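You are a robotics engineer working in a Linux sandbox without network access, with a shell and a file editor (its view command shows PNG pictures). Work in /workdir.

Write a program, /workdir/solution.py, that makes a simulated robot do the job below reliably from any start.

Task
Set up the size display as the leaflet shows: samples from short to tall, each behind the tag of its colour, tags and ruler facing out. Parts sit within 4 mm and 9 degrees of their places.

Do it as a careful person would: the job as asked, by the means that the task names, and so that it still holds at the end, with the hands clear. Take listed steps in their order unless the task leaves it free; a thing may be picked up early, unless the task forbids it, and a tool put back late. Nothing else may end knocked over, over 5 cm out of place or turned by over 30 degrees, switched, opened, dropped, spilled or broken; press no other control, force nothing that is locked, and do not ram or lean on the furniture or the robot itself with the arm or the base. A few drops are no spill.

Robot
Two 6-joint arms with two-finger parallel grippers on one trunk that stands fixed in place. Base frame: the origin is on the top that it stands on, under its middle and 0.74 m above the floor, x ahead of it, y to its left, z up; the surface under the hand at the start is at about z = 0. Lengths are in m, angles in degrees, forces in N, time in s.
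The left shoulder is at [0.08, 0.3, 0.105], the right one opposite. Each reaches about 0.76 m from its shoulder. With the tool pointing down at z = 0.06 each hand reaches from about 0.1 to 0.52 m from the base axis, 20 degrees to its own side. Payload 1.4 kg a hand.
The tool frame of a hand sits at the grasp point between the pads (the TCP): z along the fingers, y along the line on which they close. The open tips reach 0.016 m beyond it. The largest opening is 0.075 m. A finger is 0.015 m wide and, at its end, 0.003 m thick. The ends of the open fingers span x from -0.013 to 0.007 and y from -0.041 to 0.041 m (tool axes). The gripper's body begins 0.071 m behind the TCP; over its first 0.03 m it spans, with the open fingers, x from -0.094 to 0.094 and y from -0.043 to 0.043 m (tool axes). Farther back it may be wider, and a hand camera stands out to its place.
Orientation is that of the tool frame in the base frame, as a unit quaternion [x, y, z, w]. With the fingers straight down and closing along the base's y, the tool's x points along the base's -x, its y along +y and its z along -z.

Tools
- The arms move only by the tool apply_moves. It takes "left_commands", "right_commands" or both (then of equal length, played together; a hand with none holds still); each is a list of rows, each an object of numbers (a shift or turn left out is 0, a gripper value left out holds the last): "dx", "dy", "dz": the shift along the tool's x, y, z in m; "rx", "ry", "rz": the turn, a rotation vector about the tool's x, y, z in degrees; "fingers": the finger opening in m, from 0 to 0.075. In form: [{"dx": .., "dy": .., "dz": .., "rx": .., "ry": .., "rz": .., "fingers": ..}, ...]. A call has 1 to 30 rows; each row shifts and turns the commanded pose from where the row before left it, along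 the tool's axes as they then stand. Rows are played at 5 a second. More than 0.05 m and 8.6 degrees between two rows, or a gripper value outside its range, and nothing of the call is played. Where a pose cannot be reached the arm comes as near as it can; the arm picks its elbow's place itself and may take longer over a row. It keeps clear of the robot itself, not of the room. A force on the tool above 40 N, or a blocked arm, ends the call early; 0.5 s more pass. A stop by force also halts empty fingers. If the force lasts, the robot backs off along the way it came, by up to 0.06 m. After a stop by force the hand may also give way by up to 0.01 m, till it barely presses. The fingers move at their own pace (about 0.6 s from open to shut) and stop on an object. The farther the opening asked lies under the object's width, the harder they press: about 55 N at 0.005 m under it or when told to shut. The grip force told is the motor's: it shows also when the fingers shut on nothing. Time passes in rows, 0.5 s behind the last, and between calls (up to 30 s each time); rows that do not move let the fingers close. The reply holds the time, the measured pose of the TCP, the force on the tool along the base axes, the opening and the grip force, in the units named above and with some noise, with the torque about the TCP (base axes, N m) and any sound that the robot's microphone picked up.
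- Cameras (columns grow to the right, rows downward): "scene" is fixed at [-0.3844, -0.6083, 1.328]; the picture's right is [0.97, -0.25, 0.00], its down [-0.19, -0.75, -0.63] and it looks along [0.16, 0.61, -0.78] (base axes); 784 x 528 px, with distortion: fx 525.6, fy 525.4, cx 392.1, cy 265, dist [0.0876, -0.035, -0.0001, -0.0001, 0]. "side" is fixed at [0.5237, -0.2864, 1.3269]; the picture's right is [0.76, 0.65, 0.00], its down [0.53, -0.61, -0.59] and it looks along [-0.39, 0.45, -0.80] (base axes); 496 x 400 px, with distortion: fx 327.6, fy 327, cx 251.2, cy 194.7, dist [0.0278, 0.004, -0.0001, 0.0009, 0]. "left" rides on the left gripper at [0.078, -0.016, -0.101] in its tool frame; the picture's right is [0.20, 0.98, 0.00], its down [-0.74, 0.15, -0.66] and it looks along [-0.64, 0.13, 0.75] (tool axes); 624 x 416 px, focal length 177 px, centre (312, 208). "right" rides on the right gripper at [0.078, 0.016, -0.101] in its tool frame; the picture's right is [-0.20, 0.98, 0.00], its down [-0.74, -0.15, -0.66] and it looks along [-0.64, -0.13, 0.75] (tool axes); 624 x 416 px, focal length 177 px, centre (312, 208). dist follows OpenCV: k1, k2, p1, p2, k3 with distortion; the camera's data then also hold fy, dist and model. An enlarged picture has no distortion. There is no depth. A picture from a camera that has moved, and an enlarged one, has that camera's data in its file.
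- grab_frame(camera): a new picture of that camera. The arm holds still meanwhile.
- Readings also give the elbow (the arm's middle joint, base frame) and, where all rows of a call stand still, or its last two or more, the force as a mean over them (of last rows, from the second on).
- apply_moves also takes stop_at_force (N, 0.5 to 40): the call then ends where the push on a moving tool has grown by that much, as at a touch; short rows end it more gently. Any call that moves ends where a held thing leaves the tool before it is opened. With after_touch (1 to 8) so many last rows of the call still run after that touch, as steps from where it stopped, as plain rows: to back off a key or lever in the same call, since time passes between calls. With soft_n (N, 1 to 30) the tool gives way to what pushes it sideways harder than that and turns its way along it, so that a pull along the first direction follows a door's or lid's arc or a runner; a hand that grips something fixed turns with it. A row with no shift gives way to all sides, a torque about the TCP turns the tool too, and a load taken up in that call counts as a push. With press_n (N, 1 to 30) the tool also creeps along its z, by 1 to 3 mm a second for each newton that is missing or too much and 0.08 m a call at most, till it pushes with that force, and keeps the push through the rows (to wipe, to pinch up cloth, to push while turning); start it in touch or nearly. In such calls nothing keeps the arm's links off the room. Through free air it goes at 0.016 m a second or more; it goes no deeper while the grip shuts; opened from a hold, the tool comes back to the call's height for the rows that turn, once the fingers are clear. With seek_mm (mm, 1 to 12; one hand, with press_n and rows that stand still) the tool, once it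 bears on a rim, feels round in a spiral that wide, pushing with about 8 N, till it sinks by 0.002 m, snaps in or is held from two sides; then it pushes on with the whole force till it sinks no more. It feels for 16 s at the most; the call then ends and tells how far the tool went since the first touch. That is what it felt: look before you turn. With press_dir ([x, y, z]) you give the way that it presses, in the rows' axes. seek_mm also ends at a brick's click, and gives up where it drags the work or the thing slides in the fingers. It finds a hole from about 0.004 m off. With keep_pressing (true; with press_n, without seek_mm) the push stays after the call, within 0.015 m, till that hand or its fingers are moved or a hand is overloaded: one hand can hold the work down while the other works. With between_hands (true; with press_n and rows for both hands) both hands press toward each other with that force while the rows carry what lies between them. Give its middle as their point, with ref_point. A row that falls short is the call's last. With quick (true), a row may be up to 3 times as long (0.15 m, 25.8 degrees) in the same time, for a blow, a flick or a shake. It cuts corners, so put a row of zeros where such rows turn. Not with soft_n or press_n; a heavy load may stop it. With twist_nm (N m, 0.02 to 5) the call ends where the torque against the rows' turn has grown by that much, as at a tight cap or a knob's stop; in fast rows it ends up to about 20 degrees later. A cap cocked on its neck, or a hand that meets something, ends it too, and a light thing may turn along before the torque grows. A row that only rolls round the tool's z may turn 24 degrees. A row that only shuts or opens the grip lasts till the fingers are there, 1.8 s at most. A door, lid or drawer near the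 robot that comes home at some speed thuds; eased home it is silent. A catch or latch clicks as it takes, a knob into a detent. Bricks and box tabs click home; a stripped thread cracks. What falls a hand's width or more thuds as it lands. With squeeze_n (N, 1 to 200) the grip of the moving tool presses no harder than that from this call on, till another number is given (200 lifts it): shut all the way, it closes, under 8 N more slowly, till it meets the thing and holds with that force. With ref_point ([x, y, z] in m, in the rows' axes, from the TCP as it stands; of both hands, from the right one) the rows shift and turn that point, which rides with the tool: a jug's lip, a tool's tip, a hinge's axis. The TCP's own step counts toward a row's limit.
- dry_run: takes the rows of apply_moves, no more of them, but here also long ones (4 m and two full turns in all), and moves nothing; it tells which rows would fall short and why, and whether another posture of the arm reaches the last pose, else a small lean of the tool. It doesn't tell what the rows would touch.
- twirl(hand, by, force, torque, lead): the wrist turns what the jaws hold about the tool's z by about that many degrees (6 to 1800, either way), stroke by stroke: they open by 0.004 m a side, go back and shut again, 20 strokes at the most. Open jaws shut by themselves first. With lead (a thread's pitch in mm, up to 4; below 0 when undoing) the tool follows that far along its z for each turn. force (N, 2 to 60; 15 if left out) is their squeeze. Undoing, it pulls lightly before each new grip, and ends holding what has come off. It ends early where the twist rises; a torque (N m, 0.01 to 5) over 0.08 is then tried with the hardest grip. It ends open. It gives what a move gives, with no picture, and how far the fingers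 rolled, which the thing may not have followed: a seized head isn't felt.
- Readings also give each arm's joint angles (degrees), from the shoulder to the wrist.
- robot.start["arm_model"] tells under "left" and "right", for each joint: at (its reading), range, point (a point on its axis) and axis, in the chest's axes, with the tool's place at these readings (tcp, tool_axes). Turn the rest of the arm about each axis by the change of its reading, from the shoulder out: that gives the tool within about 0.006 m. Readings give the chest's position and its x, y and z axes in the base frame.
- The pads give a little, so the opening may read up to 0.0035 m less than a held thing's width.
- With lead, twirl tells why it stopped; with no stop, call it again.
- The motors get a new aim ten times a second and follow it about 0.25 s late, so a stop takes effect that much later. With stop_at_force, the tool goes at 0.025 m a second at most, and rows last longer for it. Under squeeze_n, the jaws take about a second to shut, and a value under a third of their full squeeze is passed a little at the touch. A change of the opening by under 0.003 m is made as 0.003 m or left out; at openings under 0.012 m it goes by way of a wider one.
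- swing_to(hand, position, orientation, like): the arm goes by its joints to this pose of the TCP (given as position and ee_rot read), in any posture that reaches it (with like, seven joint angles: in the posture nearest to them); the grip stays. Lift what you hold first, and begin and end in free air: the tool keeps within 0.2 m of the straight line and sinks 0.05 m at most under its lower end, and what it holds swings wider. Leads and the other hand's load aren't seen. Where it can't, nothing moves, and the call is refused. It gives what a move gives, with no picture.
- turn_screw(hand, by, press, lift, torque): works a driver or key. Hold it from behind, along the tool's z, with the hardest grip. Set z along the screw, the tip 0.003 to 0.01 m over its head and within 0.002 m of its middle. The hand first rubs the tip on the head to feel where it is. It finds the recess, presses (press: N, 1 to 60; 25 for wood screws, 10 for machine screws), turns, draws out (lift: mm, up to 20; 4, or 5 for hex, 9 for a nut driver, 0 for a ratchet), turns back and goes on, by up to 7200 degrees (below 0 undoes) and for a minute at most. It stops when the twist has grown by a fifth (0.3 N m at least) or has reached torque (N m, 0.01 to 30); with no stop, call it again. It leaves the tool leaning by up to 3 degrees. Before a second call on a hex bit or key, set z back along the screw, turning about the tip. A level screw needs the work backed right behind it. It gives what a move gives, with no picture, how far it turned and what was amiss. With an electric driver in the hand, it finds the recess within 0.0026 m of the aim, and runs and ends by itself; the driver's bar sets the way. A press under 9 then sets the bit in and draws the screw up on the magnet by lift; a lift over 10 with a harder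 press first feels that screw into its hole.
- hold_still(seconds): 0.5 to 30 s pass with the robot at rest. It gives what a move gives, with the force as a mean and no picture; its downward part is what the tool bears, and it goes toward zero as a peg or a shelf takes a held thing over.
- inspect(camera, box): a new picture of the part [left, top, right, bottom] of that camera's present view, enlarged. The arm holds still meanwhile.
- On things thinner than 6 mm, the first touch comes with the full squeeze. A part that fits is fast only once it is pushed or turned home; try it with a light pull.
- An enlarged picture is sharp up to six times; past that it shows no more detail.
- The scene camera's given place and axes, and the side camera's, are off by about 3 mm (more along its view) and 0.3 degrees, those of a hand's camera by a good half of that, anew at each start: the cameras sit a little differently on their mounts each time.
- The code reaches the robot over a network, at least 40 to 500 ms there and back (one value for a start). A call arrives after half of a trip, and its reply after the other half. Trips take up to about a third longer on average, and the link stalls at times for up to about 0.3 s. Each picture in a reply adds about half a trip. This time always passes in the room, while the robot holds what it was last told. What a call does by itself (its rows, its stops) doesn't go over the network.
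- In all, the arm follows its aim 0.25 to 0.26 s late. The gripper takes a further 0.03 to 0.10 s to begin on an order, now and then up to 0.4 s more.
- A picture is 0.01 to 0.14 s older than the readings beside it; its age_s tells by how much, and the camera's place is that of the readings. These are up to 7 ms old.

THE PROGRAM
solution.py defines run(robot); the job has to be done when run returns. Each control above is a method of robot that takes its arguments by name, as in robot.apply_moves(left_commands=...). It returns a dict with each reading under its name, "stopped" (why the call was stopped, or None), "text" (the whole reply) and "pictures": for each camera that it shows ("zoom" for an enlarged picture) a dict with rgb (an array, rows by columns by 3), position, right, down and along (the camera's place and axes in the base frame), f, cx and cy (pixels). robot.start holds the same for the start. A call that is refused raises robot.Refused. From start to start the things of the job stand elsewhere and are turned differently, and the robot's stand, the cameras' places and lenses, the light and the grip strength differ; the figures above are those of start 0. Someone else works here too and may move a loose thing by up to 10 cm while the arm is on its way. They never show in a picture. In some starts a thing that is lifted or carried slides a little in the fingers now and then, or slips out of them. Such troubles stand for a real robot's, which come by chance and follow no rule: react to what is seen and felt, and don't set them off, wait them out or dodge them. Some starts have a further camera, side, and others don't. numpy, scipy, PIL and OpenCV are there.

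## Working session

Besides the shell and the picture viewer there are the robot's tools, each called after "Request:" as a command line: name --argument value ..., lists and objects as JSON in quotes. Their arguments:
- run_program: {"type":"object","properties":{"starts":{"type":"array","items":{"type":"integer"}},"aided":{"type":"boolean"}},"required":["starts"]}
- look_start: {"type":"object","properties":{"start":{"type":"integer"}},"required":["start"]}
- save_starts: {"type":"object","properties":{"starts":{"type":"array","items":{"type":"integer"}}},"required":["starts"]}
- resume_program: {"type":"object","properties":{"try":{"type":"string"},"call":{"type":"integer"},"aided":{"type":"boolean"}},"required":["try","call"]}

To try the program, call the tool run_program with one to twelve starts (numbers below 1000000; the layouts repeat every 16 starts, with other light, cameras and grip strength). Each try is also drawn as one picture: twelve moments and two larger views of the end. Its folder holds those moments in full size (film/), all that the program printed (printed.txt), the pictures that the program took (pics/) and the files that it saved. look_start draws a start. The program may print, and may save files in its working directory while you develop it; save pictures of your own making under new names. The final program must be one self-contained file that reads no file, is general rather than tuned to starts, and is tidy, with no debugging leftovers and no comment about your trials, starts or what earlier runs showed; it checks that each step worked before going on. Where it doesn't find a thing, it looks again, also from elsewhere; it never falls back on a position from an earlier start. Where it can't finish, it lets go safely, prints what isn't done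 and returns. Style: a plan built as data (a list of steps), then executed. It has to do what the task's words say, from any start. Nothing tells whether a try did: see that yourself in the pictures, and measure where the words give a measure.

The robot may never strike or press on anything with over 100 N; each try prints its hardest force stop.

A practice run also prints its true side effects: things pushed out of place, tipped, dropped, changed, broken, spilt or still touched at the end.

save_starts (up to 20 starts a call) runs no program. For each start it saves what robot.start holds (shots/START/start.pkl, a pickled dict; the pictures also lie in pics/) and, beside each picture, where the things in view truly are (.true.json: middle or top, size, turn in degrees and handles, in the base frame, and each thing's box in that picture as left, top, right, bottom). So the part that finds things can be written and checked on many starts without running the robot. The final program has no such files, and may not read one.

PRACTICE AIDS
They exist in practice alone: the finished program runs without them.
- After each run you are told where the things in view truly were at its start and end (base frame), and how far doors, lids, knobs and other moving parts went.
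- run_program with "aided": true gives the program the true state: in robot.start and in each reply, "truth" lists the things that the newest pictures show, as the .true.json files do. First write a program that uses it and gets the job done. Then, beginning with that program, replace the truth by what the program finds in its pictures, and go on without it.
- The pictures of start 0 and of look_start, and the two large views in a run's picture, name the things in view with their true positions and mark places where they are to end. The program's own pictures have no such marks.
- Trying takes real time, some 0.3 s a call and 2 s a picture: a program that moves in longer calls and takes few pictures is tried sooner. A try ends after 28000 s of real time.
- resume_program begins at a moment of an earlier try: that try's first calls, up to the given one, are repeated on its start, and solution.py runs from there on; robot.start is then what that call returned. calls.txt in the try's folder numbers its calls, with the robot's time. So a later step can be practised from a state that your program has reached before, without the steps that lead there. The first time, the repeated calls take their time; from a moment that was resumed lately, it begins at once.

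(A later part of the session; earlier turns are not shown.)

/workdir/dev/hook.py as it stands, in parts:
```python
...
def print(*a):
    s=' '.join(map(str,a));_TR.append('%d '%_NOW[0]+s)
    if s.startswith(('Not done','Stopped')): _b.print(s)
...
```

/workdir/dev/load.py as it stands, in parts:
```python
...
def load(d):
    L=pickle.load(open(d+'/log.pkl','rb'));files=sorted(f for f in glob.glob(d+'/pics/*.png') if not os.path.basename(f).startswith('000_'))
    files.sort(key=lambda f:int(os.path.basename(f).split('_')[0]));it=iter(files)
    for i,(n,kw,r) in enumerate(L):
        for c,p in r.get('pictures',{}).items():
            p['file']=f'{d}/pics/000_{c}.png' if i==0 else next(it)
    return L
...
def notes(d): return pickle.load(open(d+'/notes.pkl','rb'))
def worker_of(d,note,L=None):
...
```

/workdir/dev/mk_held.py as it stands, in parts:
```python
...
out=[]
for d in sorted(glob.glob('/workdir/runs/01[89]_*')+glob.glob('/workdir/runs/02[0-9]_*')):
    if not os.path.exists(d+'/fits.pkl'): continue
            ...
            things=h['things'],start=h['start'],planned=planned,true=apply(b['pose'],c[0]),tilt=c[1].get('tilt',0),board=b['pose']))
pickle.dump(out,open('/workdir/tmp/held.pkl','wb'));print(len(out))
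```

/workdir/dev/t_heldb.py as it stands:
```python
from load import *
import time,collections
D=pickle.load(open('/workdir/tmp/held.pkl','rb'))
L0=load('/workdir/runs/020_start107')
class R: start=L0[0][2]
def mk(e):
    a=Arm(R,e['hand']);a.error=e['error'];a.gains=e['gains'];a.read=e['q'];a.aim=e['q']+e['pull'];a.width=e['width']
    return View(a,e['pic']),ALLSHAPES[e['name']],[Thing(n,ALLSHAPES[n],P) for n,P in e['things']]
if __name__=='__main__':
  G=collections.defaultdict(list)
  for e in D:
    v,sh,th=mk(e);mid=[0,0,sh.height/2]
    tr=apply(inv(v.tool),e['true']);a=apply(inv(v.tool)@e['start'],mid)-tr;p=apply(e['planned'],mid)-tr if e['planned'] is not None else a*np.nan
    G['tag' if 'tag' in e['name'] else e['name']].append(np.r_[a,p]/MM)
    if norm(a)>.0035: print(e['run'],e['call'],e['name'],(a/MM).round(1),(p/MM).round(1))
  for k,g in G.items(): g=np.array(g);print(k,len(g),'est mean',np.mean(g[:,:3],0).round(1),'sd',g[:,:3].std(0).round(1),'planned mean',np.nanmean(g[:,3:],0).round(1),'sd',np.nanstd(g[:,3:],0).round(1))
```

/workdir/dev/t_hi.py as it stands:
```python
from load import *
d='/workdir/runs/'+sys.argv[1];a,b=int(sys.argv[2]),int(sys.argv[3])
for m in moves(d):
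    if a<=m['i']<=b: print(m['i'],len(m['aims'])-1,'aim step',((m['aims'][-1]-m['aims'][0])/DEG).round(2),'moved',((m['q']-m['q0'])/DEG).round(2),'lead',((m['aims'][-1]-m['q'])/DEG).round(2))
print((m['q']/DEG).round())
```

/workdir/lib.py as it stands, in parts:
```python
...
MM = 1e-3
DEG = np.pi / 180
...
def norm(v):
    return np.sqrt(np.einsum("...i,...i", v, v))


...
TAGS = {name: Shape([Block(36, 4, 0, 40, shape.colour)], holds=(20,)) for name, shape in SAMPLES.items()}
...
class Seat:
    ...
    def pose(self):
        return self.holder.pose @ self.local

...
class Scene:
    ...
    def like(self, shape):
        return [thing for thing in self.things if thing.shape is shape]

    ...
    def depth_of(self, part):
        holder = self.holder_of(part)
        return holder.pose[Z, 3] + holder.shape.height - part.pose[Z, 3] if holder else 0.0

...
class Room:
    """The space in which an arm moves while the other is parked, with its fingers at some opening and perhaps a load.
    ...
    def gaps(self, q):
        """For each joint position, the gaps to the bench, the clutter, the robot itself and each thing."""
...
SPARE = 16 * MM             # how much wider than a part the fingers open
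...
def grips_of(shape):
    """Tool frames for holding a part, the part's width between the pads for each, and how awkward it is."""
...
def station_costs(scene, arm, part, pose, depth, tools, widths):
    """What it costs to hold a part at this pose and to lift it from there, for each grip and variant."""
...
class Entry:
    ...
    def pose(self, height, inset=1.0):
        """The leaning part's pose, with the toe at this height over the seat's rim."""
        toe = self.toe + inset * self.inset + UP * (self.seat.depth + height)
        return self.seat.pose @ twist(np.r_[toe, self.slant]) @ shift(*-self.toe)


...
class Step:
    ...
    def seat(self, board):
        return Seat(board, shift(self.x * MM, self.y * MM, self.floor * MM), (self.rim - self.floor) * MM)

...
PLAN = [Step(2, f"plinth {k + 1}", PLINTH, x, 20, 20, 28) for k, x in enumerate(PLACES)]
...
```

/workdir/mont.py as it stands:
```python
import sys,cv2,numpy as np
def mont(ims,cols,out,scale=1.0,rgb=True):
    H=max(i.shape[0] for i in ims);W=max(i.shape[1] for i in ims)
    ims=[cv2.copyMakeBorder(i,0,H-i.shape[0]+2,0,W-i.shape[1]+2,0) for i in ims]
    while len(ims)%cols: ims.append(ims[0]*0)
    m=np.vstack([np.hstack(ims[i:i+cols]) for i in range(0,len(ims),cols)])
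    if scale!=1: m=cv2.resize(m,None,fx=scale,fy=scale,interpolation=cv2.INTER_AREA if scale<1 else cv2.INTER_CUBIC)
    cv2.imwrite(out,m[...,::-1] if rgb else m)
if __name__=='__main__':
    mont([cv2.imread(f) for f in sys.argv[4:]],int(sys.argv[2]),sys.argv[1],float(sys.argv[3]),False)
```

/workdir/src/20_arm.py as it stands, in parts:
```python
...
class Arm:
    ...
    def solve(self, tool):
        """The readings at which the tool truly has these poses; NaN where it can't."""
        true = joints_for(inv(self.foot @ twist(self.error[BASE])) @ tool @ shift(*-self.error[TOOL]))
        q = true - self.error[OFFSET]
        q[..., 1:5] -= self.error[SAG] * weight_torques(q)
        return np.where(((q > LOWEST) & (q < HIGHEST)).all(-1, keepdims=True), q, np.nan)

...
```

```bash
cd /workdir/dev; for x in "112 705 750" "112 1000 1030" "113 748 757" "113 934 943" "117 660 672" "122 690 700"; do set -- $x; echo == $1; awk -v a=$2 -v b=$3 '$1>=a && $1<=b' ../runs/023_start$1/trace.txt | grep -v "see disp" | cut -c1-140; done
```

```text
== 112
705    land [ 0.6 -0.2  0.7 -0.   0.2  0. ]
706    width 27.0 28.0
709    held 0.92 34 [-0.8 -0.4  1.  -0.3  0.4  0.3] 0 0.92
709   entry 0.05 [-14.   0.   0.] [  0. -13.   0.] in tool [ 0. -1.  0.]
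714    held 1.0 37 [-0.6 -0.4  1.2 -0.1  0.8  0.2] 0 1.0
716    held 0.87 33 [-0.3 -0.2  1.3 -0.   0.9  0.1] 0 0.87
719      over [ 3.7 -0.2  1.5] [  0.1 -12.9  -0.1] [ 0.1 -0.9  0.5 -0.7 -0.4  0.5]
720      dip  [ 3.5  0.4 -2.8] [ -0.5 -13.1   0.2] [ 0.   1.2  0.3 -0.6 -0.4  0.3]
721      wall [ 2.6  0.4 -3. ] [ -0.6 -13.1   0.5] [-0.1  1.   0.6 -0.8  1.2  0.2]
722      push [ 1.9  0.7 -3.1] [ -0.6 -12.9   0.6] [ 0.1  1.   0.5 -1.1  2.4 -0.3]
724      up   [-3.9  2.1 -2.4] [0.7 0.9 0. ] [ 0.   0.2  1.2 -1.4  1.9  0. ]
726      home [-2.8  1.7 -3.6] [1.4 0.4 0.4] [ 0.   2.8  3.6 -2.7 -1.3  0.4]
726   TROUBLE the ruler did not go in
728   entry 0.05 [-14.   0.   0.] [  0. -13.   0.] in tool [ 0. -1.  0.]
733    held 0.95 36 [-0.7  0.   0.8  0.1 -0.1  0. ] 0 0.95
736    held 0.79 31 [-0.1  0.   1.1  0.1  0.7 -0. ] 0 0.79
737      over [4.1 0.5 1.8] [ -0.  -12.9  -0. ] [-0.1 -0.8  0.9 -1.  -0.5  0.3]
738      dip  [ 4.2  1.3 -5.1] [ -0.9 -13.3   0.3] [-0.2  0.8  0.6 -0.6 -0.3  0.3]
739      wall [ 3.9  1.2 -5.3] [ -0.9 -13.    0.4] [-0.1  0.9  0.5 -0.6  1.1  0. ]
740      push [ 2.   1.3 -5.6] [ -0.9 -12.8   0.5] [-0.1  0.8  0.5 -1.   2.3 -0.2]
741      push [ 1.2  1.5 -5.5] [ -0.8 -12.7   0.6] [ 0.   0.9  0.4 -1.3  3.6 -0.5]
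743      up   [-8.1  2.3 -4.3] [0.8 1.3 0.1] [-0.3  0.3  1.2 -1.3  1.6  0.4]
745      home [-5.9  2.1 -5.9] [1.1 1.  0.1] [-0.4  2.3  3.4 -2.3 -1.8  0.9]
745   TROUBLE the ruler did not go in
747   entry 0.05 [-14.   0.   0.] [  0. -13.   0.] in tool [ 0. -1.  0.]
== 112
1000    held 0.96 25 [-0. -0.  0. -0. -0. -0.] 0 0.96
1004      over [-4.3  0.8  2.2] [-0.1 13.1  0.2] [ 0.  -0.9  0.5 -0.7  0.   0. ]
1005      dip  [-4.2 -0.4 -5.3] [-0.7 12.5  0.1] [-0.   0.5  0.2 -0.6  0.1  0.2]
1006      wall [-2.   0.  -6.4] [-0.6 12.1 -0.1] [ 0.   0.5  0.2  1.4 -1.1  0. ]
1007      push [-2.1 -0.5 -6.4] [-0.5 11.9 -0.1] [-0.2  0.6  0.4  2.2 -1.4  0.1]
1008      push [-1.4 -0.6 -6.5] [-0.6 11.7 -0.1] [-0.2  0.6  0.6  2.9 -1.8  0. ]
1010      up   [ 0.8  0.3 -0.8] [-0.1  0.7 -0. ] [ 0.3  2.3  0.7  1.7 -2.2  0.2]
1011      home [-1.5  0.2 -1.3] [-0.   1.1 -0.5] [ 0.3  3.   2.   0.  -1.5  0.1]
1011   TROUBLE the penlight's tag did not go in
1013   entry 0.38 [18.  0.  0.] [ 0. 13.  0.] in tool [-0.9 -0.   0.5]
1018    held 0.88 22 [-0.1 -0.  -0.   0.  -0.1  0.1] 0 0.88
1020    held 0.65 13 [ 6.3 -0.3  5.4 -0.1  2.6 -0.3] 1 0.48
1025      over [-4.1  0.4  1.8] [-0.2 13.1 -0.1] [-0.   0.5  0.4 -0.7 -0.8  0.3]
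1026      dip  [-3.7 -0.3 -4.8] [-0.4 12.6 -0.1] [-0.1  0.8 -0.  -0.4 -0.6  0.3]
1027      wall [-2.2  0.4 -5.4] [-0.5 12.4 -0.2] [ 0.   0.8 -0.   1.4 -1.6  0.2]
1028      push [-2.3 -0.1 -5.5] [-0.5 12.2 -0.2] [-0.2  0.8  0.2  2.1 -1.9  0.2]
1029      push [-1.9 -0.  -5.4] [-0.4 12.  -0.1] [-0.3  0.8  0.5  2.7 -2.3  0. ]
== 113
750      over [-4.4  0.4  1.9] [ 0.  13.1  0.2] [ 0.1 -0.6 -0.5  0.3  0.6  0.1]
751      dip  [-5.1 -0.9 -4.5] [-1.1 13.8  0.2] [ 0.3  0.6  0.2 -0.5  0.4 -0.2]
752      wall [-4.4 -1.1 -5.5] [-1.4 13.3  0.3] [-0.   0.4  0.3 -0.9 -1.3 -0. ]
753      push [-3.5 -0.8 -5.7] [-1.3 13.1  0.4] [-0.1  0.4  0.1 -1.3 -2.1 -0.1]
754      push [-1.9 -0.6 -5.6] [-1.3 12.8  0.3] [-0.1  0.4  0.1 -1.8 -2.7 -0.1]
756      up   [-1.9 -0.4  0.8] [0.7 1.  0.3] [ 0.6  1.   1.7 -3.3 -3.3 -1.2]
757      home [-2.4 -0.4  0.6] [0.6 0.7 0.2] [ 0.4  2.6  2.8 -3.1 -1.5 -0.8]
757   TROUBLE the key light's tag did not go in
== 113
936      over [ 4.9 -1.5  2.1] [ -0.  -13.2  -0.1] [-0.2 -0.8  0.7 -0.3  0.9 -0.4]
937      dip  [ 3.6 -2.6 -4.5] [ -0.6 -12.3  -0.3] [-0.   0.8  0.4 -0.6  0.4 -0.1]
938      wall [ 2.6 -2.2 -4.3] [ -0.6 -12.2  -0.1] [-0.2  0.8  0.5  0.9  1.5 -0.1]
939      push [ 2.7 -2.5 -4.5] [ -0.5 -12.   -0.2] [ 0.1  0.9  0.6  1.6  2.1 -0.1]
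940      push [ 1.4 -1.7 -4.9] [ -0.5 -11.9   0. ] [ 0.1  0.9  0.6  2.3  2.8 -0.2]
942      up   [ 1.5 -2.3  0.9] [-0.4 -1.2  0.3] [-0.4  2.2  0.8  0.5  3.2  0.1]
943      home [ 2.3 -2.2  0.5] [-0.2 -1.4 -0. ] [-0.5  3.   2.4 -1.9  2.  -0.4]
943   TROUBLE the monocular's tag did not go in
== 117
660    held 0.97 76 [-0.2 -0.   0.3 -0.   0.   0. ] 0 0.97
665      over [3.4 2.6 1.9] [ 12.8 -12.6  -0.3] [ 0.2  0.3 -0.5 -0.7  0.8 -0.1]
666      dip  [ 2.5  3.1 -2.9] [ 13.3 -11.8  -0.4] [ 0.2  0.7 -0.2 -1.1  0.8 -0.1]
667      wall [ 1.4  3.  -3.3] [ 13.3 -11.5  -0.5] [ 0.2  0.5 -0.   0.5 -1.1 -0.1]
668      push [-0.1  1.7 -3.6] [ 12.9 -11.2  -0.6] [ 0.   0.5  0.1  0.8 -1.9  0.1]
670      up   [-1.3 -0.6 -3.2] [ 0.  -0.  -0.6] [ 0.1  1.5  0.5  1.  -2.8  0.3]
672      home [-0.   0.6 -4.2] [-0.2 -1.3 -0.3] [ 0.2  1.8  2.3 -1.3  0.4  0.7]
672   TROUBLE the penlight did not go in
== 122
692    held 1.0 21 [-0.   0.  -0.1  0.   0.1 -0.1] 0 1.0
693      over [ 4.8 -0.1  1.9] [ -0.1 -13.1  -0.1] [-0.1  0.5  0.5 -0.8  0.5 -0.3]
694      dip  [ 5.5  0.3 -5.6] [ -0.5 -13.5  -0.2] [-0.   0.7  0.1 -0.4  0.6 -0.3]
695      wall [ 4.  -0.5 -5.7] [ -0.5 -13.3  -0.1] [-0.1  0.8  0.1 -1.1  1.8 -0.3]
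696      push [ 3.1 -0.3 -5.8] [ -0.6 -13.1  -0.2] [ 0.   0.7  0.1 -2.   2.3 -0.1]
697      push [ 2.  -0.7 -5.9] [ -0.7 -12.9  -0.2] [ 0.1  0.6 -0.  -2.8  2.9 -0.1]
699      up   [1.6 0.4 1.6] [ 1.1 -0.5 -0.1] [-0.3  0.9  1.3 -3.5  3.   0.7]
700      home [ 2.1 -0.1  0.9] [ 1.1 -0.5 -0.1] [-0.5  3.2  2.1 -2.2  1.8  0.7]
700   TROUBLE the key light's tag did not go in
```

```bash
cd /workdir/dev; export OMP_NUM_THREADS=1; sed -i "s#glob.glob('/workdir/runs/01\[89\]_\*')+glob.glob('/workdir/runs/02\[0-9\]_\*')#glob.glob('/workdir/runs/023_*')#; s#tmp/held.pkl#tmp/held2.pkl#" mk_held.py; python3 mk_held.py; sed "s#tmp/held.pkl#tmp/held2.pkl#" t_heldb.py > t_heldb2.py; python3 t_heldb2.py;  awk '$1>=640 && $1<=760' ../runs/023_start117/trace.txt | grep -v "wall\|push\|over" | cut -c1-140
```

```text
208
start112 525 key light [-1.8  1.1  2.9] [-1.  -0.1  3.9]
start112 528 key light [-2.   0.9  2.8] [-1.4  0.   3.8]
start112 736 ruler [ 0.7 -0.4  3.5] [ 2.   0.3 -0.7]
start112 752 ruler [ 0.2 -0.6  5.2] [ 1.2  0.1 -0.1]
start112 755 ruler [ 0.1 -1.   5.2] [ 1.7 -0.3 -0.4]
start113 703 ruler [-1.3 -4.1 -0.7] [-0.4 -3.6 -0.7]
start117 276 plinth [-1.5  0.2 -4.8] [-1.6  0.8 -4.8]
start117 682 penlight [-0.8 -1.9 -2.9] [-2.1 -2.3 -2.2]
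start119 436 key light [-2.2 -0.6  2.9] [-3.  -0.7  1.8]
start119 589 ruler [-3.   0.9  1.5] [-1.7  1.6  1.5]
start121 622 monocular [-3.5  0.8  3.3] [0.6 0.6 0. ]
start121 624 monocular [-2.5  0.7  2.7] [1.1 0.5 0.5]
start122 379 plinth [-4.9 -0.3 -0.7] [-5.2 -2.7 -0.7]
start122 857 penlight tag [-3.  -2.2 14.9] [-5.9 -2.8 -1.7]
plinth 72 est mean [-0.7  0.3  0.9] sd [0.8 0.6 1. ] planned mean [-0.8 -0.1  0.7] sd [1.2 1.4 2.5]
key light 14 est mean [-1.5  0.1  1.9] sd [0.5 0.9 1.1] planned mean [-1.4 -0.4  2.5] sd [1.  1.  1.2]
pill capsule 14 est mean [-0.3 -0.  -0.3] sd [1.  0.6 0.8] planned mean [-0.6 -0.2  0.8] sd [0.9 0.9 0.9]
match case 14 est mean [0.1 0.6 0.8] sd [0.8 0.7 0.7] planned mean [1.5 0.1 0.9] sd [1.1 1.2 0.6]
monocular 14 est mean [-1.1 -0.   0.6] sd [1.  1.  1.3] planned mean [-0.3 -0.2  0.3] sd [0.7 1.2 1. ]
penlight 18 est mean [-0.8 -0.9 -0.9] sd [0.7 0.8 0.9] planned mean [-1.4 -1.1 -0.4] sd [1.  1.  0.9]
ruler 24 est mean [ 0.1 -0.6  1.3] sd [1.2 1.2 1.8] planned mean [ 0.5 -0.2  0.2] sd [1.6 1.6 1.3]
tag 38 est mean [-0.1 -0.1 -0.2] sd [0.7 0.7 2.7] planned mean [-0.1 -0.7 -0.3] sd [1.4 1.6 0.8]
644    see penlight 0.95 80 [ 0.4 -0.   0.7 -0.1  0.1  0. ] 0
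648    land [ 0.2 -0.3  2.2  0.2  0.3 -0.2]
649    width 22.7 24.0
652    held 0.95 74 [ 0.3  0.3 -0.2  0.  -0.6 -0. ] 0 0.95
652   entry 0.08 [-7.8 -7.8  0. ] [ 12.7 -12.7   0. ] in tool [-0.8  0.5  0.2]
656    see display board 0.85 240 [ 0.3  0.  -0.6 -0.1 -0.  -0.1] 0
657    held 1.0 78 [-0.1  0.  -0.4 -0.1  2.   0.1] 0 1.0
657    see display board 0.8 207 [ 0.4 -0.2  0.1 -0.3 -0.   0. ] 0
660    held 0.97 76 [-0.2 -0.   0.3 -0.   0.   0. ] 0 0.97
660    see display board 0.82 217 [ 0.   0.4  0.8 -0.2  0.  -0.1] 0
666      dip  [ 2.5  3.1 -2.9] [ 13.3 -11.8  -0.4] [ 0.2  0.7 -0.2 -1.1  0.8 -0.1]
670      up   [-1.3 -0.6 -3.2] [ 0.  -0.  -0.6] [ 0.1  1.5  0.5  1.  -2.8  0.3]
672      home [-0.   0.6 -4.2] [-0.2 -1.3 -0.3] [ 0.2  1.8  2.3 -1.3  0.4  0.7]
672   TROUBLE the penlight did not go in
674   entry 0.08 [-7.8 -7.8  0. ] [ 12.7 -12.7   0. ] in tool [-0.8  0.5  0.3]
678    see display board 0.86 240 [-0.4  0.4 -0.7  0.1  0.1  0.2] 0
679    held 0.95 74 [-0.1 -0.   0.1 -0.   0.1  0. ] 0 0.95
679    see display board 0.83 219 [-1.6  0.  -1.2 -0.   0.2  0. ] 0
682    held 0.95 74 [ 0.   0.  -0.   0.  -0.1 -0. ] 0 0.95
682    see display board 0.84 225 [-0.1 -0.3  0.1 -0.1 -0.  -0.1] 0
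691      dip  [ 2.5  1.8 -0.3] [ 12.5 -12.5  -0.1] [ 0.2  1.3  0.3 -1.4  0.6 -0.4]
692      dip  [ 2.5  1.6 -0.5] [ 12.6 -12.3  -0.1] [ 0.3  1.8  0.6 -1.8  0.6 -0.4]
699      dip  [ 2.7  3.  -0. ] [ 13.6 -12.3  -0.4] [-0.1  0.8  0.  -1.6  0.9 -0.1]
700      dip  [ 2.8  2.7 -0.4] [ 13.6 -12.4  -0.5] [-0.1  1.7 -0.1 -1.5  0.8 -0.1]
708      dip  [3.4 3.9 0.3] [ 12.8 -12.6   0.1] [ 0.1  1.4 -0.4 -1.6  1.4  0.1]
709      dip  [3.4 3.9 0.1] [ 13.  -12.2   0. ] [ 0.1  1.8  0.1 -2.1  1.4  0.1]
709   TROUBLE the penlight missed its seat
711   entry 0.08 [-7.8 -7.8  0. ] [ 12.7 -12.7   0. ] in tool [-0.8  0.5  0.3]
714    see display board 0.82 229 [ 2.3  0.4  1.7  0.  -0.2 -0.1] 0
715    held 0.95 74 [-0.1  0.   0.   0.   0.6 -0. ] 0 0.95
715    see display board 0.78 210 [ 0.2 -0.1  0.   0.  -0.1  0. ] 0
718    held 0.99 77 [-0.1 -0.   0.1 -0.  -0.1  0. ] 0 0.99
718    see display board 0.82 218 [ 0.1 -0.2 -0.  -0.  -0.   0.1] 0
723      dip  [ 2.9  3.4 -2.4] [ 13.2 -12.1   0. ] [-0.3  0.4 -0.3 -1.5  0.8  0.2]
724      dip  [ 2.9  3.4 -2.6] [ 13.2 -12.1   0. ] [-0.3  0.9 -0.3 -1.5  0.8  0.2]
728      up   [-1.6 -0.3 -3.2] [ 0.2 -0.1 -0.8] [ 0.2  1.6  0.4  1.1 -3.   0.4]
730      home [-0.1  1.2 -4.1] [-0.  -1.5 -0.3] [ 0.3  2.   2.  -1.1 -0.6  0.7]
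730   TROUBLE the penlight did not go in
732   TROUBLE there is no room to set the penlight down
732   TROUBLE there is no room to set the penlight down
732   TROUBLE there is no room to set the penlight down
736    held 0.99 77 [-0.1  0.1  0.1  0.1 -0.  -0. ] 0 0.99
743    see penlight 0.97 100 [-0.5 -1.5 -0.2  0.   0.   0. ] 0
743   take penlight [128.7   2.   -0.2] right 0.87 24 24 True
748    see penlight 0.89 101 [ 0.5  1.7  0.3  0.1 -0.1  0. ] 0
754    land [-0.2  0.6  0.2 -0.1  0.2  0.1]
755    width 22.7 24.0
758    held 0.97 78 [ 1.   0.  -0.8  0.5 -0.2 -0.4] 0 0.97
758   entry 0.08 [-7.8 -7.8  0. ] [ 12.7 -12.7   0. ] in tool [-0.9  0.3  0.4]
```

```bash
cd /workdir/dev; export OMP_NUM_THREADS=1; cat sf.py; python3 sf.py 023_start117 660:0 660:1 682:0 682:1
```

```text
from load import *
# sf.py run call[:index] ... : overlays of single-view fits
F=fits('/workdir/runs/'+sys.argv[1]);T=[]
for a in sys.argv[2:]:
    c,_,k=a.partition(':');f=[f for f in F if f['call']==int(c)][int(k or 0)];T.append(show_fit(f))
while len(T)%2: T.append(T[0]*0)
cv2.imwrite('/workdir/tmp/a.png',np.vstack([np.hstack(T[i:i+2]) for i in range(0,len(T),2)])[...,::-1])
```

View /workdir/tmp/a.png

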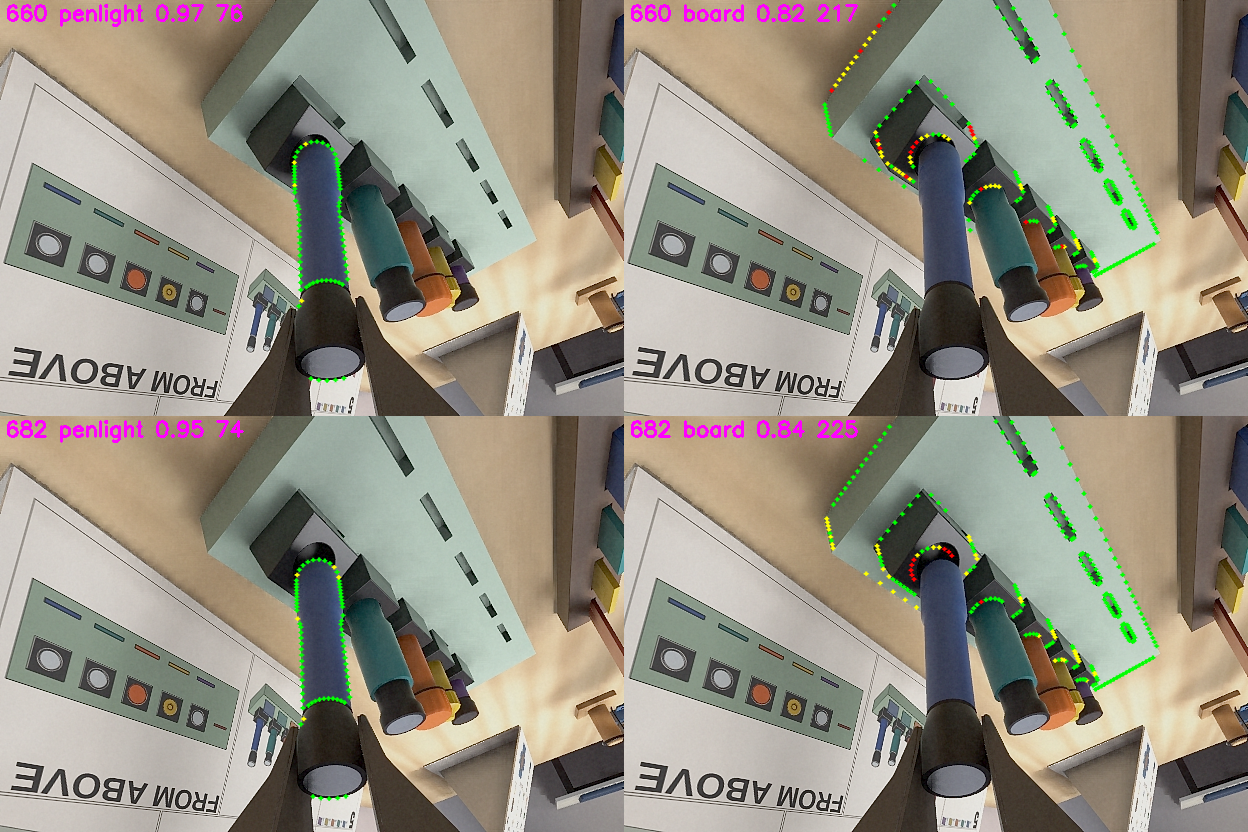

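```bash
cd /workdir/dev; export OMP_NUM_THREADS=1; awk '/STEP plinth 5/{f=1} /STEP key light$/{exit} f{print}' ../runs/023_start117/trace.txt | cut -c1-150; python3 - <<'E'
from load import *
L=pickle.load(open('/workdir/runs/023_start117/log.pkl','rb'));last=None
for i,(n,kw,r) in enumerate(L[380:900],380):
    for t in r.get('truth') or []:
        if t['name']=='plinth' and norm(np.subtract(t['centre'][:2],[.364,-.084]))<.02:
            s=(t['centre'],t.get('tilt'),t['yaw'])
            if s!=last: print(i,s)
            last=s
E
```

```text
418 STEP plinth 5
418   take plinth [145.8 364.1  -0.4] left 5.34 32 36 True
425    see plinth 0.59 53 [ 0.   1.4 -0.3  0.1  0.1  0.4] 0
430    land [ 0.4  0.3 -0.5  0.1  0.2  0.2]
431    width 35.4 36.0
434    held 0.65 33 [-0.3 -0.3 -1.2 -0.1  0.   0.3] 0 0.65
434   entry 0.53 [-18. -18.   0.] [ 9. -9.  0.] in tool [-0.6  0.7 -0.4]
440    see display board 0.96 295 [ 0.1 -0.1  0.9  0.2  0.2  0. ] 0
441    held 0.82 42 [ 0.2 -0.6 -0.1  0.1 -0.3 -0.3] 0 0.82
441    see display board 0.73 88 [0.1 0.5 1.1 0.3 0.2 0. ] 0
444    held 0.86 44 [  0.6   0.2  -0.3  -0.  -10.9   0.2] 2 0.73
444    see display board 0.75 88 [-0.1  0.5  0.2  0.1  0.1 -0.1] 0
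449      over [4.4 4.  1.2] [ 9.  -9.1  0.1] [-0.2 -0.9 -0.5  0.4  0.6  0.3]
450      dip  [ 5.8  7.  -4. ] [ 8.9 -9.2 -0.1] [ 0.   0.5 -0.3 -0.2 -0.4  0.2]
452      wall [-1.3  0.  -4.3] [ 7.4 -7.1  1.1] [ 0.   0.7 -0.2  0.3  0.9 -0. ]
453      push [-2.3 -1.5 -3.9] [ 6.9 -6.5  1.3] [ 0.4  0.6 -0.   0.8  1.2  0.1]
455      up   [-2.7 -1.7 -4.6] [-0.1  0.5  0.1] [ 0.   1.9 -0.2  2.3 -0.2  0.2]
457      home [-0.6 -0.1 -6. ] [0.6 0.  0.6] [-0.2  2.3  0.6  0.9 -4.2  0. ]
463    see display board 0.78 120 [-0.5  0.  -1.3  0.1 -0.5  0.2] 0
463    see plinth 0.71 51 [-0.2  0.4  1.8  0.8  0.3  0.4] 0
439 ([0.362, -0.084, 0.061], 13, -174.0)
443 ([0.362, -0.084, 0.05], 12, -174.0)
446 ([0.364, -0.086, 0.048], 9, -173.0)
447 ([0.364, -0.086, 0.047], 9, -173.0)
449 ([0.364, -0.086, 0.049], 9, -173.0)
450 ([0.364, -0.088, 0.044], 9, -173.0)
452 ([0.369, -0.082, 0.043], 8, -172.0)
453 ([0.37, -0.081, 0.043], 8, -172.0)
455 ([0.368, -0.083, 0.039], 12, -174.0)
457 ([0.368, -0.083, 0.039], 12, -173.0)
460 ([0.367, -0.084, 0.038], 15, -173.0)
502 ([0.366, -0.084, 0.038], 15, -173.0)
659 ([0.367, -0.083, 0.038], 15, -173.0)
664 ([0.368, -0.083, 0.038], 16, -173.0)
665 ([0.368, -0.083, 0.039], 15, -173.0)
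666 ([0.368, -0.082, 0.039], 16, -173.0)
667 ([0.368, -0.083, 0.038], 16, -173.0)
668 ([0.367, -0.084, 0.038], 15, -173.0)
670 ([0.367, -0.084, 0.038], 15, -172.0)
674 ([0.363, -0.084, 0.038], 13, -173.0)
683 ([0.363, -0.083, 0.038], 13, -173.0)
687 ([0.364, -0.083, 0.038], 14, -173.0)
689 ([0.369, -0.082, 0.039], 17, -173.0)
692 ([0.369, -0.082, 0.039], 16, -173.0)
693 ([0.367, -0.083, 0.038], 16, -173.0)
695 ([0.367, -0.083, 0.039], 16, -173.0)
697 ([0.367, -0.082, 0.039], 16, -173.0)
698 ([0.368, -0.082, 0.04], 16, -172.0)
700 ([0.368, -0.082, 0.039], 16, -172.0)
702 ([0.367, -0.083, 0.038], 16, -173.0)
703 ([0.367, -0.082, 0.039], 16, -172.0)
706 ([0.367, -0.082, 0.04], 16, -172.0)
711 ([0.367, -0.083, 0.038], 15, -173.0)
720 ([0.367, -0.083, 0.039], 14, -173.0)
723 ([0.367, -0.082, 0.039], 15, -173.0)
725 ([0.367, -0.083, 0.038], 15, -173.0)
728 ([0.367, -0.084, 0.038], 15, -173.0)
730 ([0.367, -0.084, 0.038], 15, -172.0)
732 ([0.364, -0.084, 0.038], 14, -173.0)
811 ([0.365, -0.083, 0.038], 14, -173.0)
816 ([0.365, -0.083, 0.038], 15, -173.0)
817 ([0.366, -0.082, 0.039], 15, -172.0)
818 ([0.368, -0.082, 0.04], 16, -172.0)
821 ([0.365, -0.083, 0.038], 14, -173.0)
824 ([0.364, -0.083, 0.038], 14, -174.0)
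825 ([0.366, -0.083, 0.038], 15, -173.0)
831 ([0.366, -0.083, 0.038], 14, -171.0)
833 ([0.366, -0.083, 0.038], 14, -172.0)
835 ([0.364, -0.084, 0.034], 0, -173.0)
851 ([0.365, -0.084, 0.034], 0, -173.0)
852 ([0.365, -0.084, 0.035], 2, -173.0)
853 ([0.365, -0.087, 0.039], 20, -173.0)
855 ([0.364, -0.084, 0.034], 0, -173.0)
```

```bash
cd /workdir/dev; export OMP_NUM_THREADS=1; cat > t_home.py <<'E'
import glob,re,collections,numpy as np,sys
G=collections.defaultdict(list);C=collections.defaultdict(list)
for d in sum([glob.glob('/workdir/runs/%s_*/trace.txt'%p) for p in sys.argv[1:]],[]):
    T=open(d).read().split('\n');step=''
    for i,l in enumerate(T):
        if 'STEP' in l: step=l.split('STEP ')[1];k='plinth' if 'plinth' in step else 'tag' if 'tag' in step else 'ruler' if 'ruler' in step else 'sample';dep=dict(plinth=8,tag=12,ruler=20,sample=18)[k]
        if ' home ' in l and 'TROUBLE' not in T[i+1]:
            z=float(re.findall(r'-?\d+\.\d*',l)[2])+dep;G[k].append(z)
            for m in T[i+1:i+4]:
                if 'see' in m and 'board' not in m and 'rack' not in m:
                    v=list(map(float,re.findall(r'-?\d+\.\d*',m)));C[k].append([v[0],v[3],np.hypot(v[4],v[5])])
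                    if v[0]<.72 or z>1.2: print(d.split('/')[3],m[:90],round(z,1))
                    break
for k in G: print(k,len(G[k]),'home',np.percentile(G[k],[0,5,50,95,100]).round(1),'support',np.percentile(np.array(C[k])[:,0],[0,5,25,50]).round(2),'z',np.percentile(np.array(C[k])[:,1],[0,5,50,95,100]).round(1),'tilt',np.percentile(np.array(C[k])[:,2],[50,95,100]).round(1))
E
python3 t_home.py 020 023
```

```text
020_start99 460    see plinth 0.97 68 [ 0.5  0.3 -0.3  0.4  0.2  0.2] 0 1.2
020_start102 488    see pill capsule 0.44 23 [-0.5 -0.5 -0.7 -0.5  1.5 -0. ] 0 -0.9
020_start102 709    see key light's tag 0.68 23 [ 0.9  0.1 -0.9  0.1  0.6  0.2] 0 0.2
020_start102 813    see match case's tag 0.58 18 [ 0.1 -0.  -0.1 -0.3 -0.1  1.6] 0 -0.2
020_start106 502    see pill capsule 0.85 45 [-0.6  0.1  1.1  0.4  0.7 -0. ] 0 2.2
020_start100 794    see match case's tag 0.69 18 [ 0.2 -0.1  0.1 -0.1  0.2 -0.2] 0 0.6
020_start100 825    see monocular's tag 0.68 19 [ 0.1 -0.3 -0.2 -0.5  0.3 -0.2] 0 0.9
023_start121 563    see pill capsule 0.92 59 [-0.6 -0.5  1.6 -0.2 -0.1  0. ] 0 1.5
023_start121 836    see monocular's tag 0.96 23 [-0.2  0.4 -0.1  0.5  0.3  0.4] 0 1.3
023_start121 873    see penlight's tag 0.79 23 [ 0.1 -0.  -0.2 -0.2 -0.3 -0.4] 0 1.4
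023_start119 676    see pill capsule's tag 0.71 22 [ 0.6 -0.3  0.3 -0.8  0.3 -0.2] 0 1.0
023_start119 767    see match case's tag 0.65 17 [-0.  -0.3 -0.  -0.1  0.1 -0.5] 0 0.2
023_start119 805    see monocular's tag 0.68 19 [ 0.2 -0.1 -0.1 -0.2  0.5 -0.3] 0 -0.3
023_start119 842    see penlight's tag 0.67 20 [-0.  -0.2 -0.3 -0.2  0.5  0.3] 0 -0.2
023_start112 790    see ruler 0.67 42 [-1.1 -1.2 -0.8 -1.2 -0.2 -1.2] 0 -4.2
023_start112 899    see pill capsule's tag 0.68 19 [ 0.4 -0.3  0.2 -0.4  0.4 -0. ] 0 1.3
023_start112 937    see match case's tag 0.62 16 [ 0.4 -0.1  0.3 -0.2  0.5 -0.3] 0 0.4
023_start112 972    see monocular's tag 0.71 20 [-0.2 -0.1 -0.2 -0.2 -0.   0. ] 0 -0.2
023_start122 725    see key light's tag 0.76 26 [-0.6  0.1 -0.   0.2 -0.4  0.2] 0 1.5
023_start122 874    see penlight's tag 0.5 17 [-1.4  1.1 -0.5  1.3 -0.2 -2. ] 0 -6.6
023_start113 780    see key light's tag 0.74 26 [ 0.5 -0.4  0.4  2.  -0.3  0.1] 0 1.9
023_start113 859    see pill capsule's tag 0.68 19 [ 0.1 -0.6  0.1 -0.2  0.1 -0. ] 0 1.1
023_start113 896    see match case's tag 0.63 17 [ 0.6  0.8  0.5 -1.   0.7  0.2] 0 2.2
023_start117 463    see plinth 0.71 51 [-0.2  0.4  1.8  0.8  0.3  0.4] 0 2.0
023_start117 958    see key light's tag 0.74 25 [ 0.2  0.5  0.2  0.5 -0.3  0.6] 0 1.3
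023_start115 1106    see ruler 0.71 45 [ 0.6 -0.3 -0.2 -0.4 -0.   0.8] 0 -3.3
plinth 65 home [-2.3 -2.  -1.1  0.7  5.5] support [0.71 0.86 0.93 0.96] z [-1.4 -1.3 -0.4  0.8  1.8] tilt [0.7 1.3 1.9]
sample 50 home [-3.1 -2.  -0.2  1.4 12.1] support [0.44 0.79 0.83 0.88] z [-2.2 -1.8  0.2  1.5  1.8] tilt [0.9 2.1 3. ]
ruler 11 home [-4.2 -3.8 -1.3  0.   0.2] support [0.67 0.69 0.9  0.98] z [-0.9 -0.8 -0.1  1.   1.4] tilt [0.7 1.4 1.5]
tag 43 home [-6.6 -1.4  0.1  1.5  2.2] support [0.5  0.62 0.68 0.76] z [-0.9 -0.8 -0.1  0.3  0.5] tilt [0.6 1.7 4.5]
```

```bash
cd /workdir/dev; export OMP_NUM_THREADS=1; grep -n "STEP\|take\|TROUBLE" ../runs/023_start115/trace.txt | sed -n 1,200p | cut -d: -f2- | awk '$1>330' | cut -c1-130 | head -70; cat > t_115.py <<'E'
from load import *
d='/workdir/runs/023_start115';N=notes(d)
for n in N: print(n['call'],n['tag'][:40],[len(a['barred']) for a in n['arms']])
E
python3 t_115.py
```

```text
340   TROUBLE the left arm stopped short (stopped in row 18 (left hand): the held thing left the tool; the commanded pose is now t
361   take plinth [-26.2 227.8  -0.2] left 2.1 0 36 True
402   TROUBLE the left hand did not get to its place
419   TROUBLE the left hand did not get to its place
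435   TROUBLE the left hand did not get to its place
446   take plinth [267.1 507.1  -0.5] left 1.65 16 36 True
484 STEP plinth 4
484   take plinth [447.3 484.7  -0.2] left 3.09 32 36 True
523 STEP plinth 5
874 STEP plinth 5
874 STEP key light
874   take key light [ 216.5 -101.2    0. ] left 0.84 8 26 True
916 STEP pill capsule
916   take pill capsule [227.1 174.5   0.3] left 0.87 16 24 True
954 STEP match case
954   take match case [231.1 108.1   0. ] left 0.81 8 29 True
991 STEP monocular
991   take monocular [105.6 -56.6   0.2] left 0.89 8 26 True
1030 STEP ruler
1030   take ruler [149.5 355.8   4.1] left 3.4 32 28 False
1067   take ruler [303.  148.4   7.6] left 1.62 0 3 True
1106 STEP key light's tag
1106   take key light's tag [164.3 147.4  12.2] left 2.09 8 4 True
1144 STEP pill capsule's tag
1144 STEP match case's tag
1144   take match case's tag [168.3  95.2  12. ] left 2.21 24 4 True
1184 STEP monocular's tag
1184   take monocular's tag [155.6 254.   12.1] left 2.89 8 4 True
1222 STEP penlight's tag
1222   take penlight's tag [159.  202.1  12.3] left 1.93 8 4 True
1261 STEP pill capsule's tag
1261 STEP review
1273 STEP plinth 5
1273 STEP plinth 5
1273 STEP pill capsule's tag
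1273 STEP pill capsule's tag
245 choose [0, 0]
340 the left arm stopped short (stopped in r [0, 0]
402 the left hand did not get to its place [0, 0]
419 the left hand did not get to its place [0, 0]
435 the left hand did not get to its place [0, 0]
874 choose [0, 0]
874 choose [0, 0]
1144 choose [0, 0]
1261 choose [0, 0]
1273 choose [0, 0]
1273 choose [0, 0]
1273 choose [0, 0]
1273 choose [0, 0]
```

```bash
cd /workdir/dev; export OMP_NUM_THREADS=1; python3 t_hi.py 023_start115 362 402; cat > t_115.py <<'E'
from load import *
d='/workdir/runs/023_start115';N=notes(d);w=worker_of(d,N[8]);S=w.scene
part=S.like(TAGS['pill capsule'])[0];step=[s for s in PLAN if s.shape is part.shape][0];seat=step.seat(S.board);arm=w.arms[0]
print(part.pose[:3,3],S.depth_of(part),[ (t.name,(t.pose[:3,3]/MM).round()) for t in S.things])
tools,widths,awk=grips_of(part.shape)
first=station_costs(S,arm,part,part.pose,S.depth_of(part),tools,widths);last=station_costs(S,arm,part,seat.pose,seat.depth,tools,widths)
for k,T in enumerate(tools):
    q=arm.solve(part.pose@T);g=Room(S,arm,widths[k]+SPARE,ignore=[part]);
    if np.isfinite(q).all(): G=g.gaps(q[None])[0];nm=(['floor','clutter','body']+[t.name for t in g.things])[G.argmin()];print(k,widths[k],(T[:3,2]).round(2),first[k].round(1),last[k].round(1),nm,(G.min()/MM).round(1),(q/DEG).round())
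E
python3 t_115.py
```

```text
364 30 aim step [-88.14  -3.46  19.07 -16.53  -0.11  82.03] moved [-90.49  -3.68  18.08 -16.1    1.41  84.49] lead [ 1.67  1.25 -0.72  0.45 -0.57 -1.18]
366 7 aim step [-4.51 -0.14  1.36 -0.67 -0.27  1.74] moved [-4.36  0.04  1.25 -0.79 -0.21  1.36] lead [ 1.52  1.06 -0.61  0.57 -0.64 -0.81]
367 1 aim step [0. 0. 0. 0. 0. 0.] moved [ 0.03  0.05  0.05 -0.   -0.   -0.03] lead [ 1.49  1.01 -0.66  0.57 -0.64 -0.78]
370 6 aim step [-0.41 -1.87  2.96 -1.09  0.95  2.53] moved [-0.65 -1.    2.99 -1.3   0.4   2.65] lead [ 1.73  0.14 -0.7   0.78 -0.09 -0.9 ]
372 8 aim step [-4.29 -3.54  6.88 -3.36 -1.11  4.29] moved [-4.08 -3.72  6.83 -3.31 -0.6   3.98] lead [ 1.53  0.32 -0.64  0.73 -0.6  -0.59]
373 4 aim step [-1.01 -0.44  0.68 -0.39  0.88  1.03] moved [ 0.01 -0.03  0.04 -0.01 -0.   -0.01] lead [ 0.5  -0.09  0.    0.34  0.28  0.45]
374 4 aim step [-0.02 -0.43  0.65 -0.36  0.41  0.21] moved [0. 0. 0. 0. 0. 0.] lead [ 0.48 -0.53  0.66 -0.02  0.68  0.67]
375 4 aim step [ 0.02 -0.01  0.22 -0.39  0.41 -0.02] moved [-0.78  0.04 -0.03 -0.21  0.1   1.18] lead [ 1.29 -0.58  0.9  -0.2   0.99 -0.53]
376 4 aim step [ 0.    0.   -0.01 -0.17  0.28  0.  ] moved [ 0.01 -0.04  0.02  0.02 -0.   -0.01] lead [ 1.28 -0.54  0.87 -0.39  1.27 -0.52]
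377 4 aim step [0. 0. 0. 0. 0. 0.] moved [ 0.    0.01  0.02 -0.03  0.    0.  ] lead [ 1.28 -0.54  0.85 -0.36  1.27 -0.52]
378 4 aim step [0. 0. 0. 0. 0. 0.] moved [0. 0. 0. 0. 0. 0.] lead [ 1.28 -0.54  0.85 -0.36  1.27 -0.52]
379 4 aim step [0. 0. 0. 0. 0. 0.] moved [-0.02 -0.02  0.01  0.01  0.    0.02] lead [ 1.31 -0.52  0.84 -0.37  1.27 -0.55]
380 1 aim step [0. 0. 0. 0. 0. 0.] moved [0. 0. 0. 0. 0. 0.] lead [ 1.31 -0.52  0.84 -0.37  1.27 -0.55]
382 6 aim step [ 1.2  -0.14 -5.57  6.43 -1.13 -1.56] moved [ 1.44  0.   -4.49  4.98 -0.7  -1.84] lead [ 1.06 -0.66 -0.24  1.08  0.84 -0.26]
386 30 aim step [ 99.92  11.45 -18.57   1.61 -29.06   2.09] moved [ 99.32  10.89 -16.7    0.92 -27.4    2.38] lead [ 1.67 -0.11 -2.11  1.77 -0.81 -0.55]
388 27 aim step [40.17 15.39 -3.93 -9.44 17.63 27.74] moved [41.28 14.16 -5.49 -6.28 14.4  26.63] lead [ 0.57  1.12 -0.55 -1.4   2.41  0.57]
392 7 aim step [-0.2   0.38  2.46 -3.21  0.16  0.29] moved [-0.04 -0.22  0.54 -0.6  -0.5   0.44] lead [ 0.41  1.72  1.37 -4.    3.08  0.42]
394 4 aim step [-0.46  1.    1.58 -1.96  0.95  0.  ] moved [-0.4  -0.45  1.48 -1.42 -1.8   0.  ] lead [ 0.35  3.17  1.47 -4.54  5.83  0.42]
395 4 aim step [ 0.01 -0.02  0.    0.   -0.01 -0.01] moved [-0.09  0.04 -0.03 -0.01 -0.1  -0.01] lead [ 0.45  3.1   1.5  -4.53  5.92  0.43]
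396 4 aim step [0. 0. 0. 0. 0. 0.] moved [-0.06  0.06 -0.06  0.08  0.    0.07] lead [ 0.51  3.04  1.56 -4.6   5.91  0.36]
397 4 aim step [ 0.76  0.02  0.01 -0.01 -0.01  0.01] moved [ 0.27  0.91  1.62 -1.74  0.    0.53] lead [ 0.99  2.15 -0.06 -2.88  5.91 -0.15]
398 4 aim step [-0.25  0.01 -0.02  0.02  0.   -0.72] moved [-0.14  0.05 -0.03 -0.01 -0.   -0.16] lead [ 0.89  2.11 -0.05 -2.85  5.91 -0.72]
399 4 aim step [0. 0. 0. 0. 0. 0.] moved [-0.01  0.02 -0.02 -0.    0.    0.01] lead [ 0.89  2.09 -0.03 -2.85  5.91 -0.73]
400 4 aim step [ 0.01 -0.01  0.04 -0.03 -0.   -0.01] moved [-0.01  0.02 -0.02 -0.    0.    0.01] lead [ 0.91  2.06  0.02 -2.87  5.91 -0.74]
401 4 aim step [0. 0. 0. 0. 0. 0.] moved [0. 0. 0. 0. 0. 0.] lead [ 0.91  2.06  0.02 -2.87  5.91 -0.74]
402 4 aim step [0. 0. 0. 0. 0. 0.] moved [ 0.01  0.03 -0.03  0.   -0.   -0.02] lead [ 0.89  2.03  0.05 -2.88  5.91 -0.72]
[ 60. -30.  90.  85.  -0.   0.]
[0.152 0.307 0.012] 0.011811548487335557 [('board', array([340., 279.,   1.])), ('leaflet', array([438., 224.,  -0.])), ('leaflet', array([ 429., -485.,   -0.])), ('leaflet', array([257., 925.,   0.])), ('rack', array([158., 223.,   0.])), ('pill capsule tag', array([152., 307.,  12.])), ('tray', array([245., -17.,  -0.])), ('penlight', array([246.,  14.,   5.])), ('plinth', array([309., 197.,  22.])), ('plinth', array([316., 250.,  22.])), ('plinth', array([323., 302.,  21.])), ('plinth', array([330., 355.,  21.])), ('plinth', array([ 282., -687.,   19.])), ('key light', array([309., 197.,  32.])), ('pill capsule', array([316., 250.,  32.])), ('match case', array([323., 302.,  31.])), ('monocular', array([330., 355.,  31.])), ('ruler', array([302., 148.,  10.])), ('key light tag', array([368., 189.,  18.])), ('match case tag', array([382., 294.,  17.])), ('monocular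 tag', array([390., 347.,  17.])), ('penlight tag', array([397., 399.,  17.]))]
0 0.004 [-0.98  0.   -0.17] [inf] [inf] floor -43.3 [-58.  45. 134.  79.  29.  -7.]
1 0.004 [-0.95  0.   -0.31] [inf] [inf] rack -39.8 [-58.  37. 136.  77.  28. -11.]
2 0.004 [-0.9   0.   -0.44] [inf] [inf] rack -25.9 [-58.  28. 138.  75.  27. -15.]
3 0.004 [-0.83  0.   -0.56] [inf] [inf] rack -14.9 [-56.  19. 140.  73.  25. -19.]
4 0.004 [-0.74  0.   -0.67] [inf] [inf] rack -11.0 [-55.  10. 142.  71.  24. -23.]
5 0.004 [-0.64  0.   -0.77] [inf] [inf] rack -4.1 [-52.   1. 144.  70.  22. -28.]
6 0.004 [-0.53  0.   -0.85] [inf] [3.7] body 0.6 [-49.  -9. 145.  70.  20. -33.]
7 0.004 [-0.41  0.   -0.91] [inf] [3.] body -4.9 [-45. -18. 146.  70.  17. -39.]
8 0.004 [-0.28  0.   -0.96] [inf] [2.1] body -7.2 [-39. -26. 147.  70.  13. -47.]
9 0.004 [-0.14  0.   -0.99] [inf] [1.3] body -7.0 [-31. -33. 148.  70.   8. -55.]
10 0.004 [ 0.  0. -1.] [inf] [0.9] body -8.7 [-20. -39. 148.  71.   1. -66.]
11 0.004 [ 0.14  0.   -0.99] [inf] [0.7] body -11.3 [ -7. -42. 148.  73.  -6. -79.]
12 0.004 [ 0.28  0.   -0.96] [inf] [0.5] body -12.7 [  7. -41. 147.  76. -14. -94.]
13 0.004 [ 0.41  0.   -0.91] [inf] [0.4] body -13.0 [  21.  -38.  147.   79.  -21. -109.]
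23 0.036 [-0.   -0.9  -0.44] [inf] [inf] plinth -34.0 [  4.  39. 119.  87.   2.  -0.]
24 0.036 [-0.   -0.83 -0.56] [inf] [inf] match case -32.0 [  4.  31. 122.  84.   2.  -0.]
25 0.036 [-0.   -0.74 -0.67] [inf] [inf] match case -28.3 [  4.  24. 125.  80.   2.  -0.]
26 0.036 [-0.   -0.64 -0.77] [inf] [inf] match case -32.4 [  4.  16. 128.  77.   2.  -0.]
27 0.036 [-0.   -0.53 -0.85] [inf] [inf] match case -8.3 [  4.   8. 131.  74.   2.  -0.]
28 0.036 [-0.   -0.41 -0.91] [inf] [inf] body -11.0 [  4.  -1. 134.  71.   2.  -0.]
29 0.036 [-0.   -0.28 -0.96] [inf] [inf] body -19.7 [  4. -10. 137.  69.   2.  -0.]
30 0.036 [-0.   -0.14 -0.99] [inf] [inf] body -27.2 [  4. -19. 141.  67.   2.  -0.]
31 0.036 [ 0.  0. -1.] [inf] [inf] body -27.1 [  4. -29. 144.  65.   2.  -0.]
32 0.036 [ 0.    0.14 -0.99] [inf] [inf] body -27.1 [  4. -39. 147.  64.   2.  -0.]
33 0.036 [ 0.    0.28 -0.96] [inf] [inf] body -27.0 [  4. -50. 150.  64.   2.  -0.]
34 0.036 [ 0.    0.41 -0.91] [inf] [inf] body -29.2 [  3. -61. 152.  65.   2.   0.]
35 0.036 [ 0.    0.53 -0.85] [inf] [inf] body -29.6 [  3. -72. 155.  66.   2.   0.]
36 0.036 [ 0.    0.64 -0.77] [inf] [inf] body -31.2 [  2. -85. 157.  68.   3.   1.]
42 0.004 [ 0.98 -0.   -0.17] [inf] [inf] floor -42.9 [ 66.  45. 134.  79. -25.   6.]
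43 0.004 [ 0.95 -0.   -0.31] [inf] [inf] floor -32.2 [ 66.  37. 136.  77. -24.  10.]
44 0.004 [ 0.9  -0.   -0.44] [inf] [inf] floor -20.5 [ 65.  28. 138.  75. -23.  14.]
45 0.004 [ 0.83 -0.   -0.56] [inf] [inf] floor -8.0 [ 64.  19. 140.  73. -22.  18.]
46 0.004 [ 0.74 -0.   -0.67] [inf] [inf] rack 0.2 [ 63.  10. 142.  71. -20.  23.]
47 0.004 [ 0.64 -0.   -0.77] [1.5] [inf] body 4.6 [ 60.   1. 144.  70. -18.  27.]
48 0.004 [ 0.53 -0.   -0.85] [inf] [1.4] body 0.8 [ 57.  -9. 145.  70. -16.  33.]
49 0.004 [ 0.41 -0.   -0.91] [inf] [1.1] body -4.5 [ 53. -18. 146.  70. -13.  39.]
50 0.004 [ 0.28 -0.   -0.96] [inf] [0.9] body -9.3 [ 47. -26. 147.  70.  -9.  46.]
51 0.004 [ 0.14 -0.   -0.99] [inf] [0.7] body -9.7 [ 39. -33. 148.  70.  -4.  55.]
52 0.004 [-0.  0. -1.] [inf] [0.6] body -10.6 [ 28. -39. 148.  71.   2.  66.]
53 0.004 [-0.14  0.   -0.99] [inf] [0.5] body -13.3 [ 15. -42. 148.  73.  10.  78.]
54 0.004 [-0.28  0.   -0.96] [inf] [0.7] body -12.1 [  1. -41. 147.  75.  18.  93.]
55 0.004 [-0.41  0.   -0.91] [inf] [0.7] body -10.3 [-13. -37. 146.  79.  25. 108.]
```

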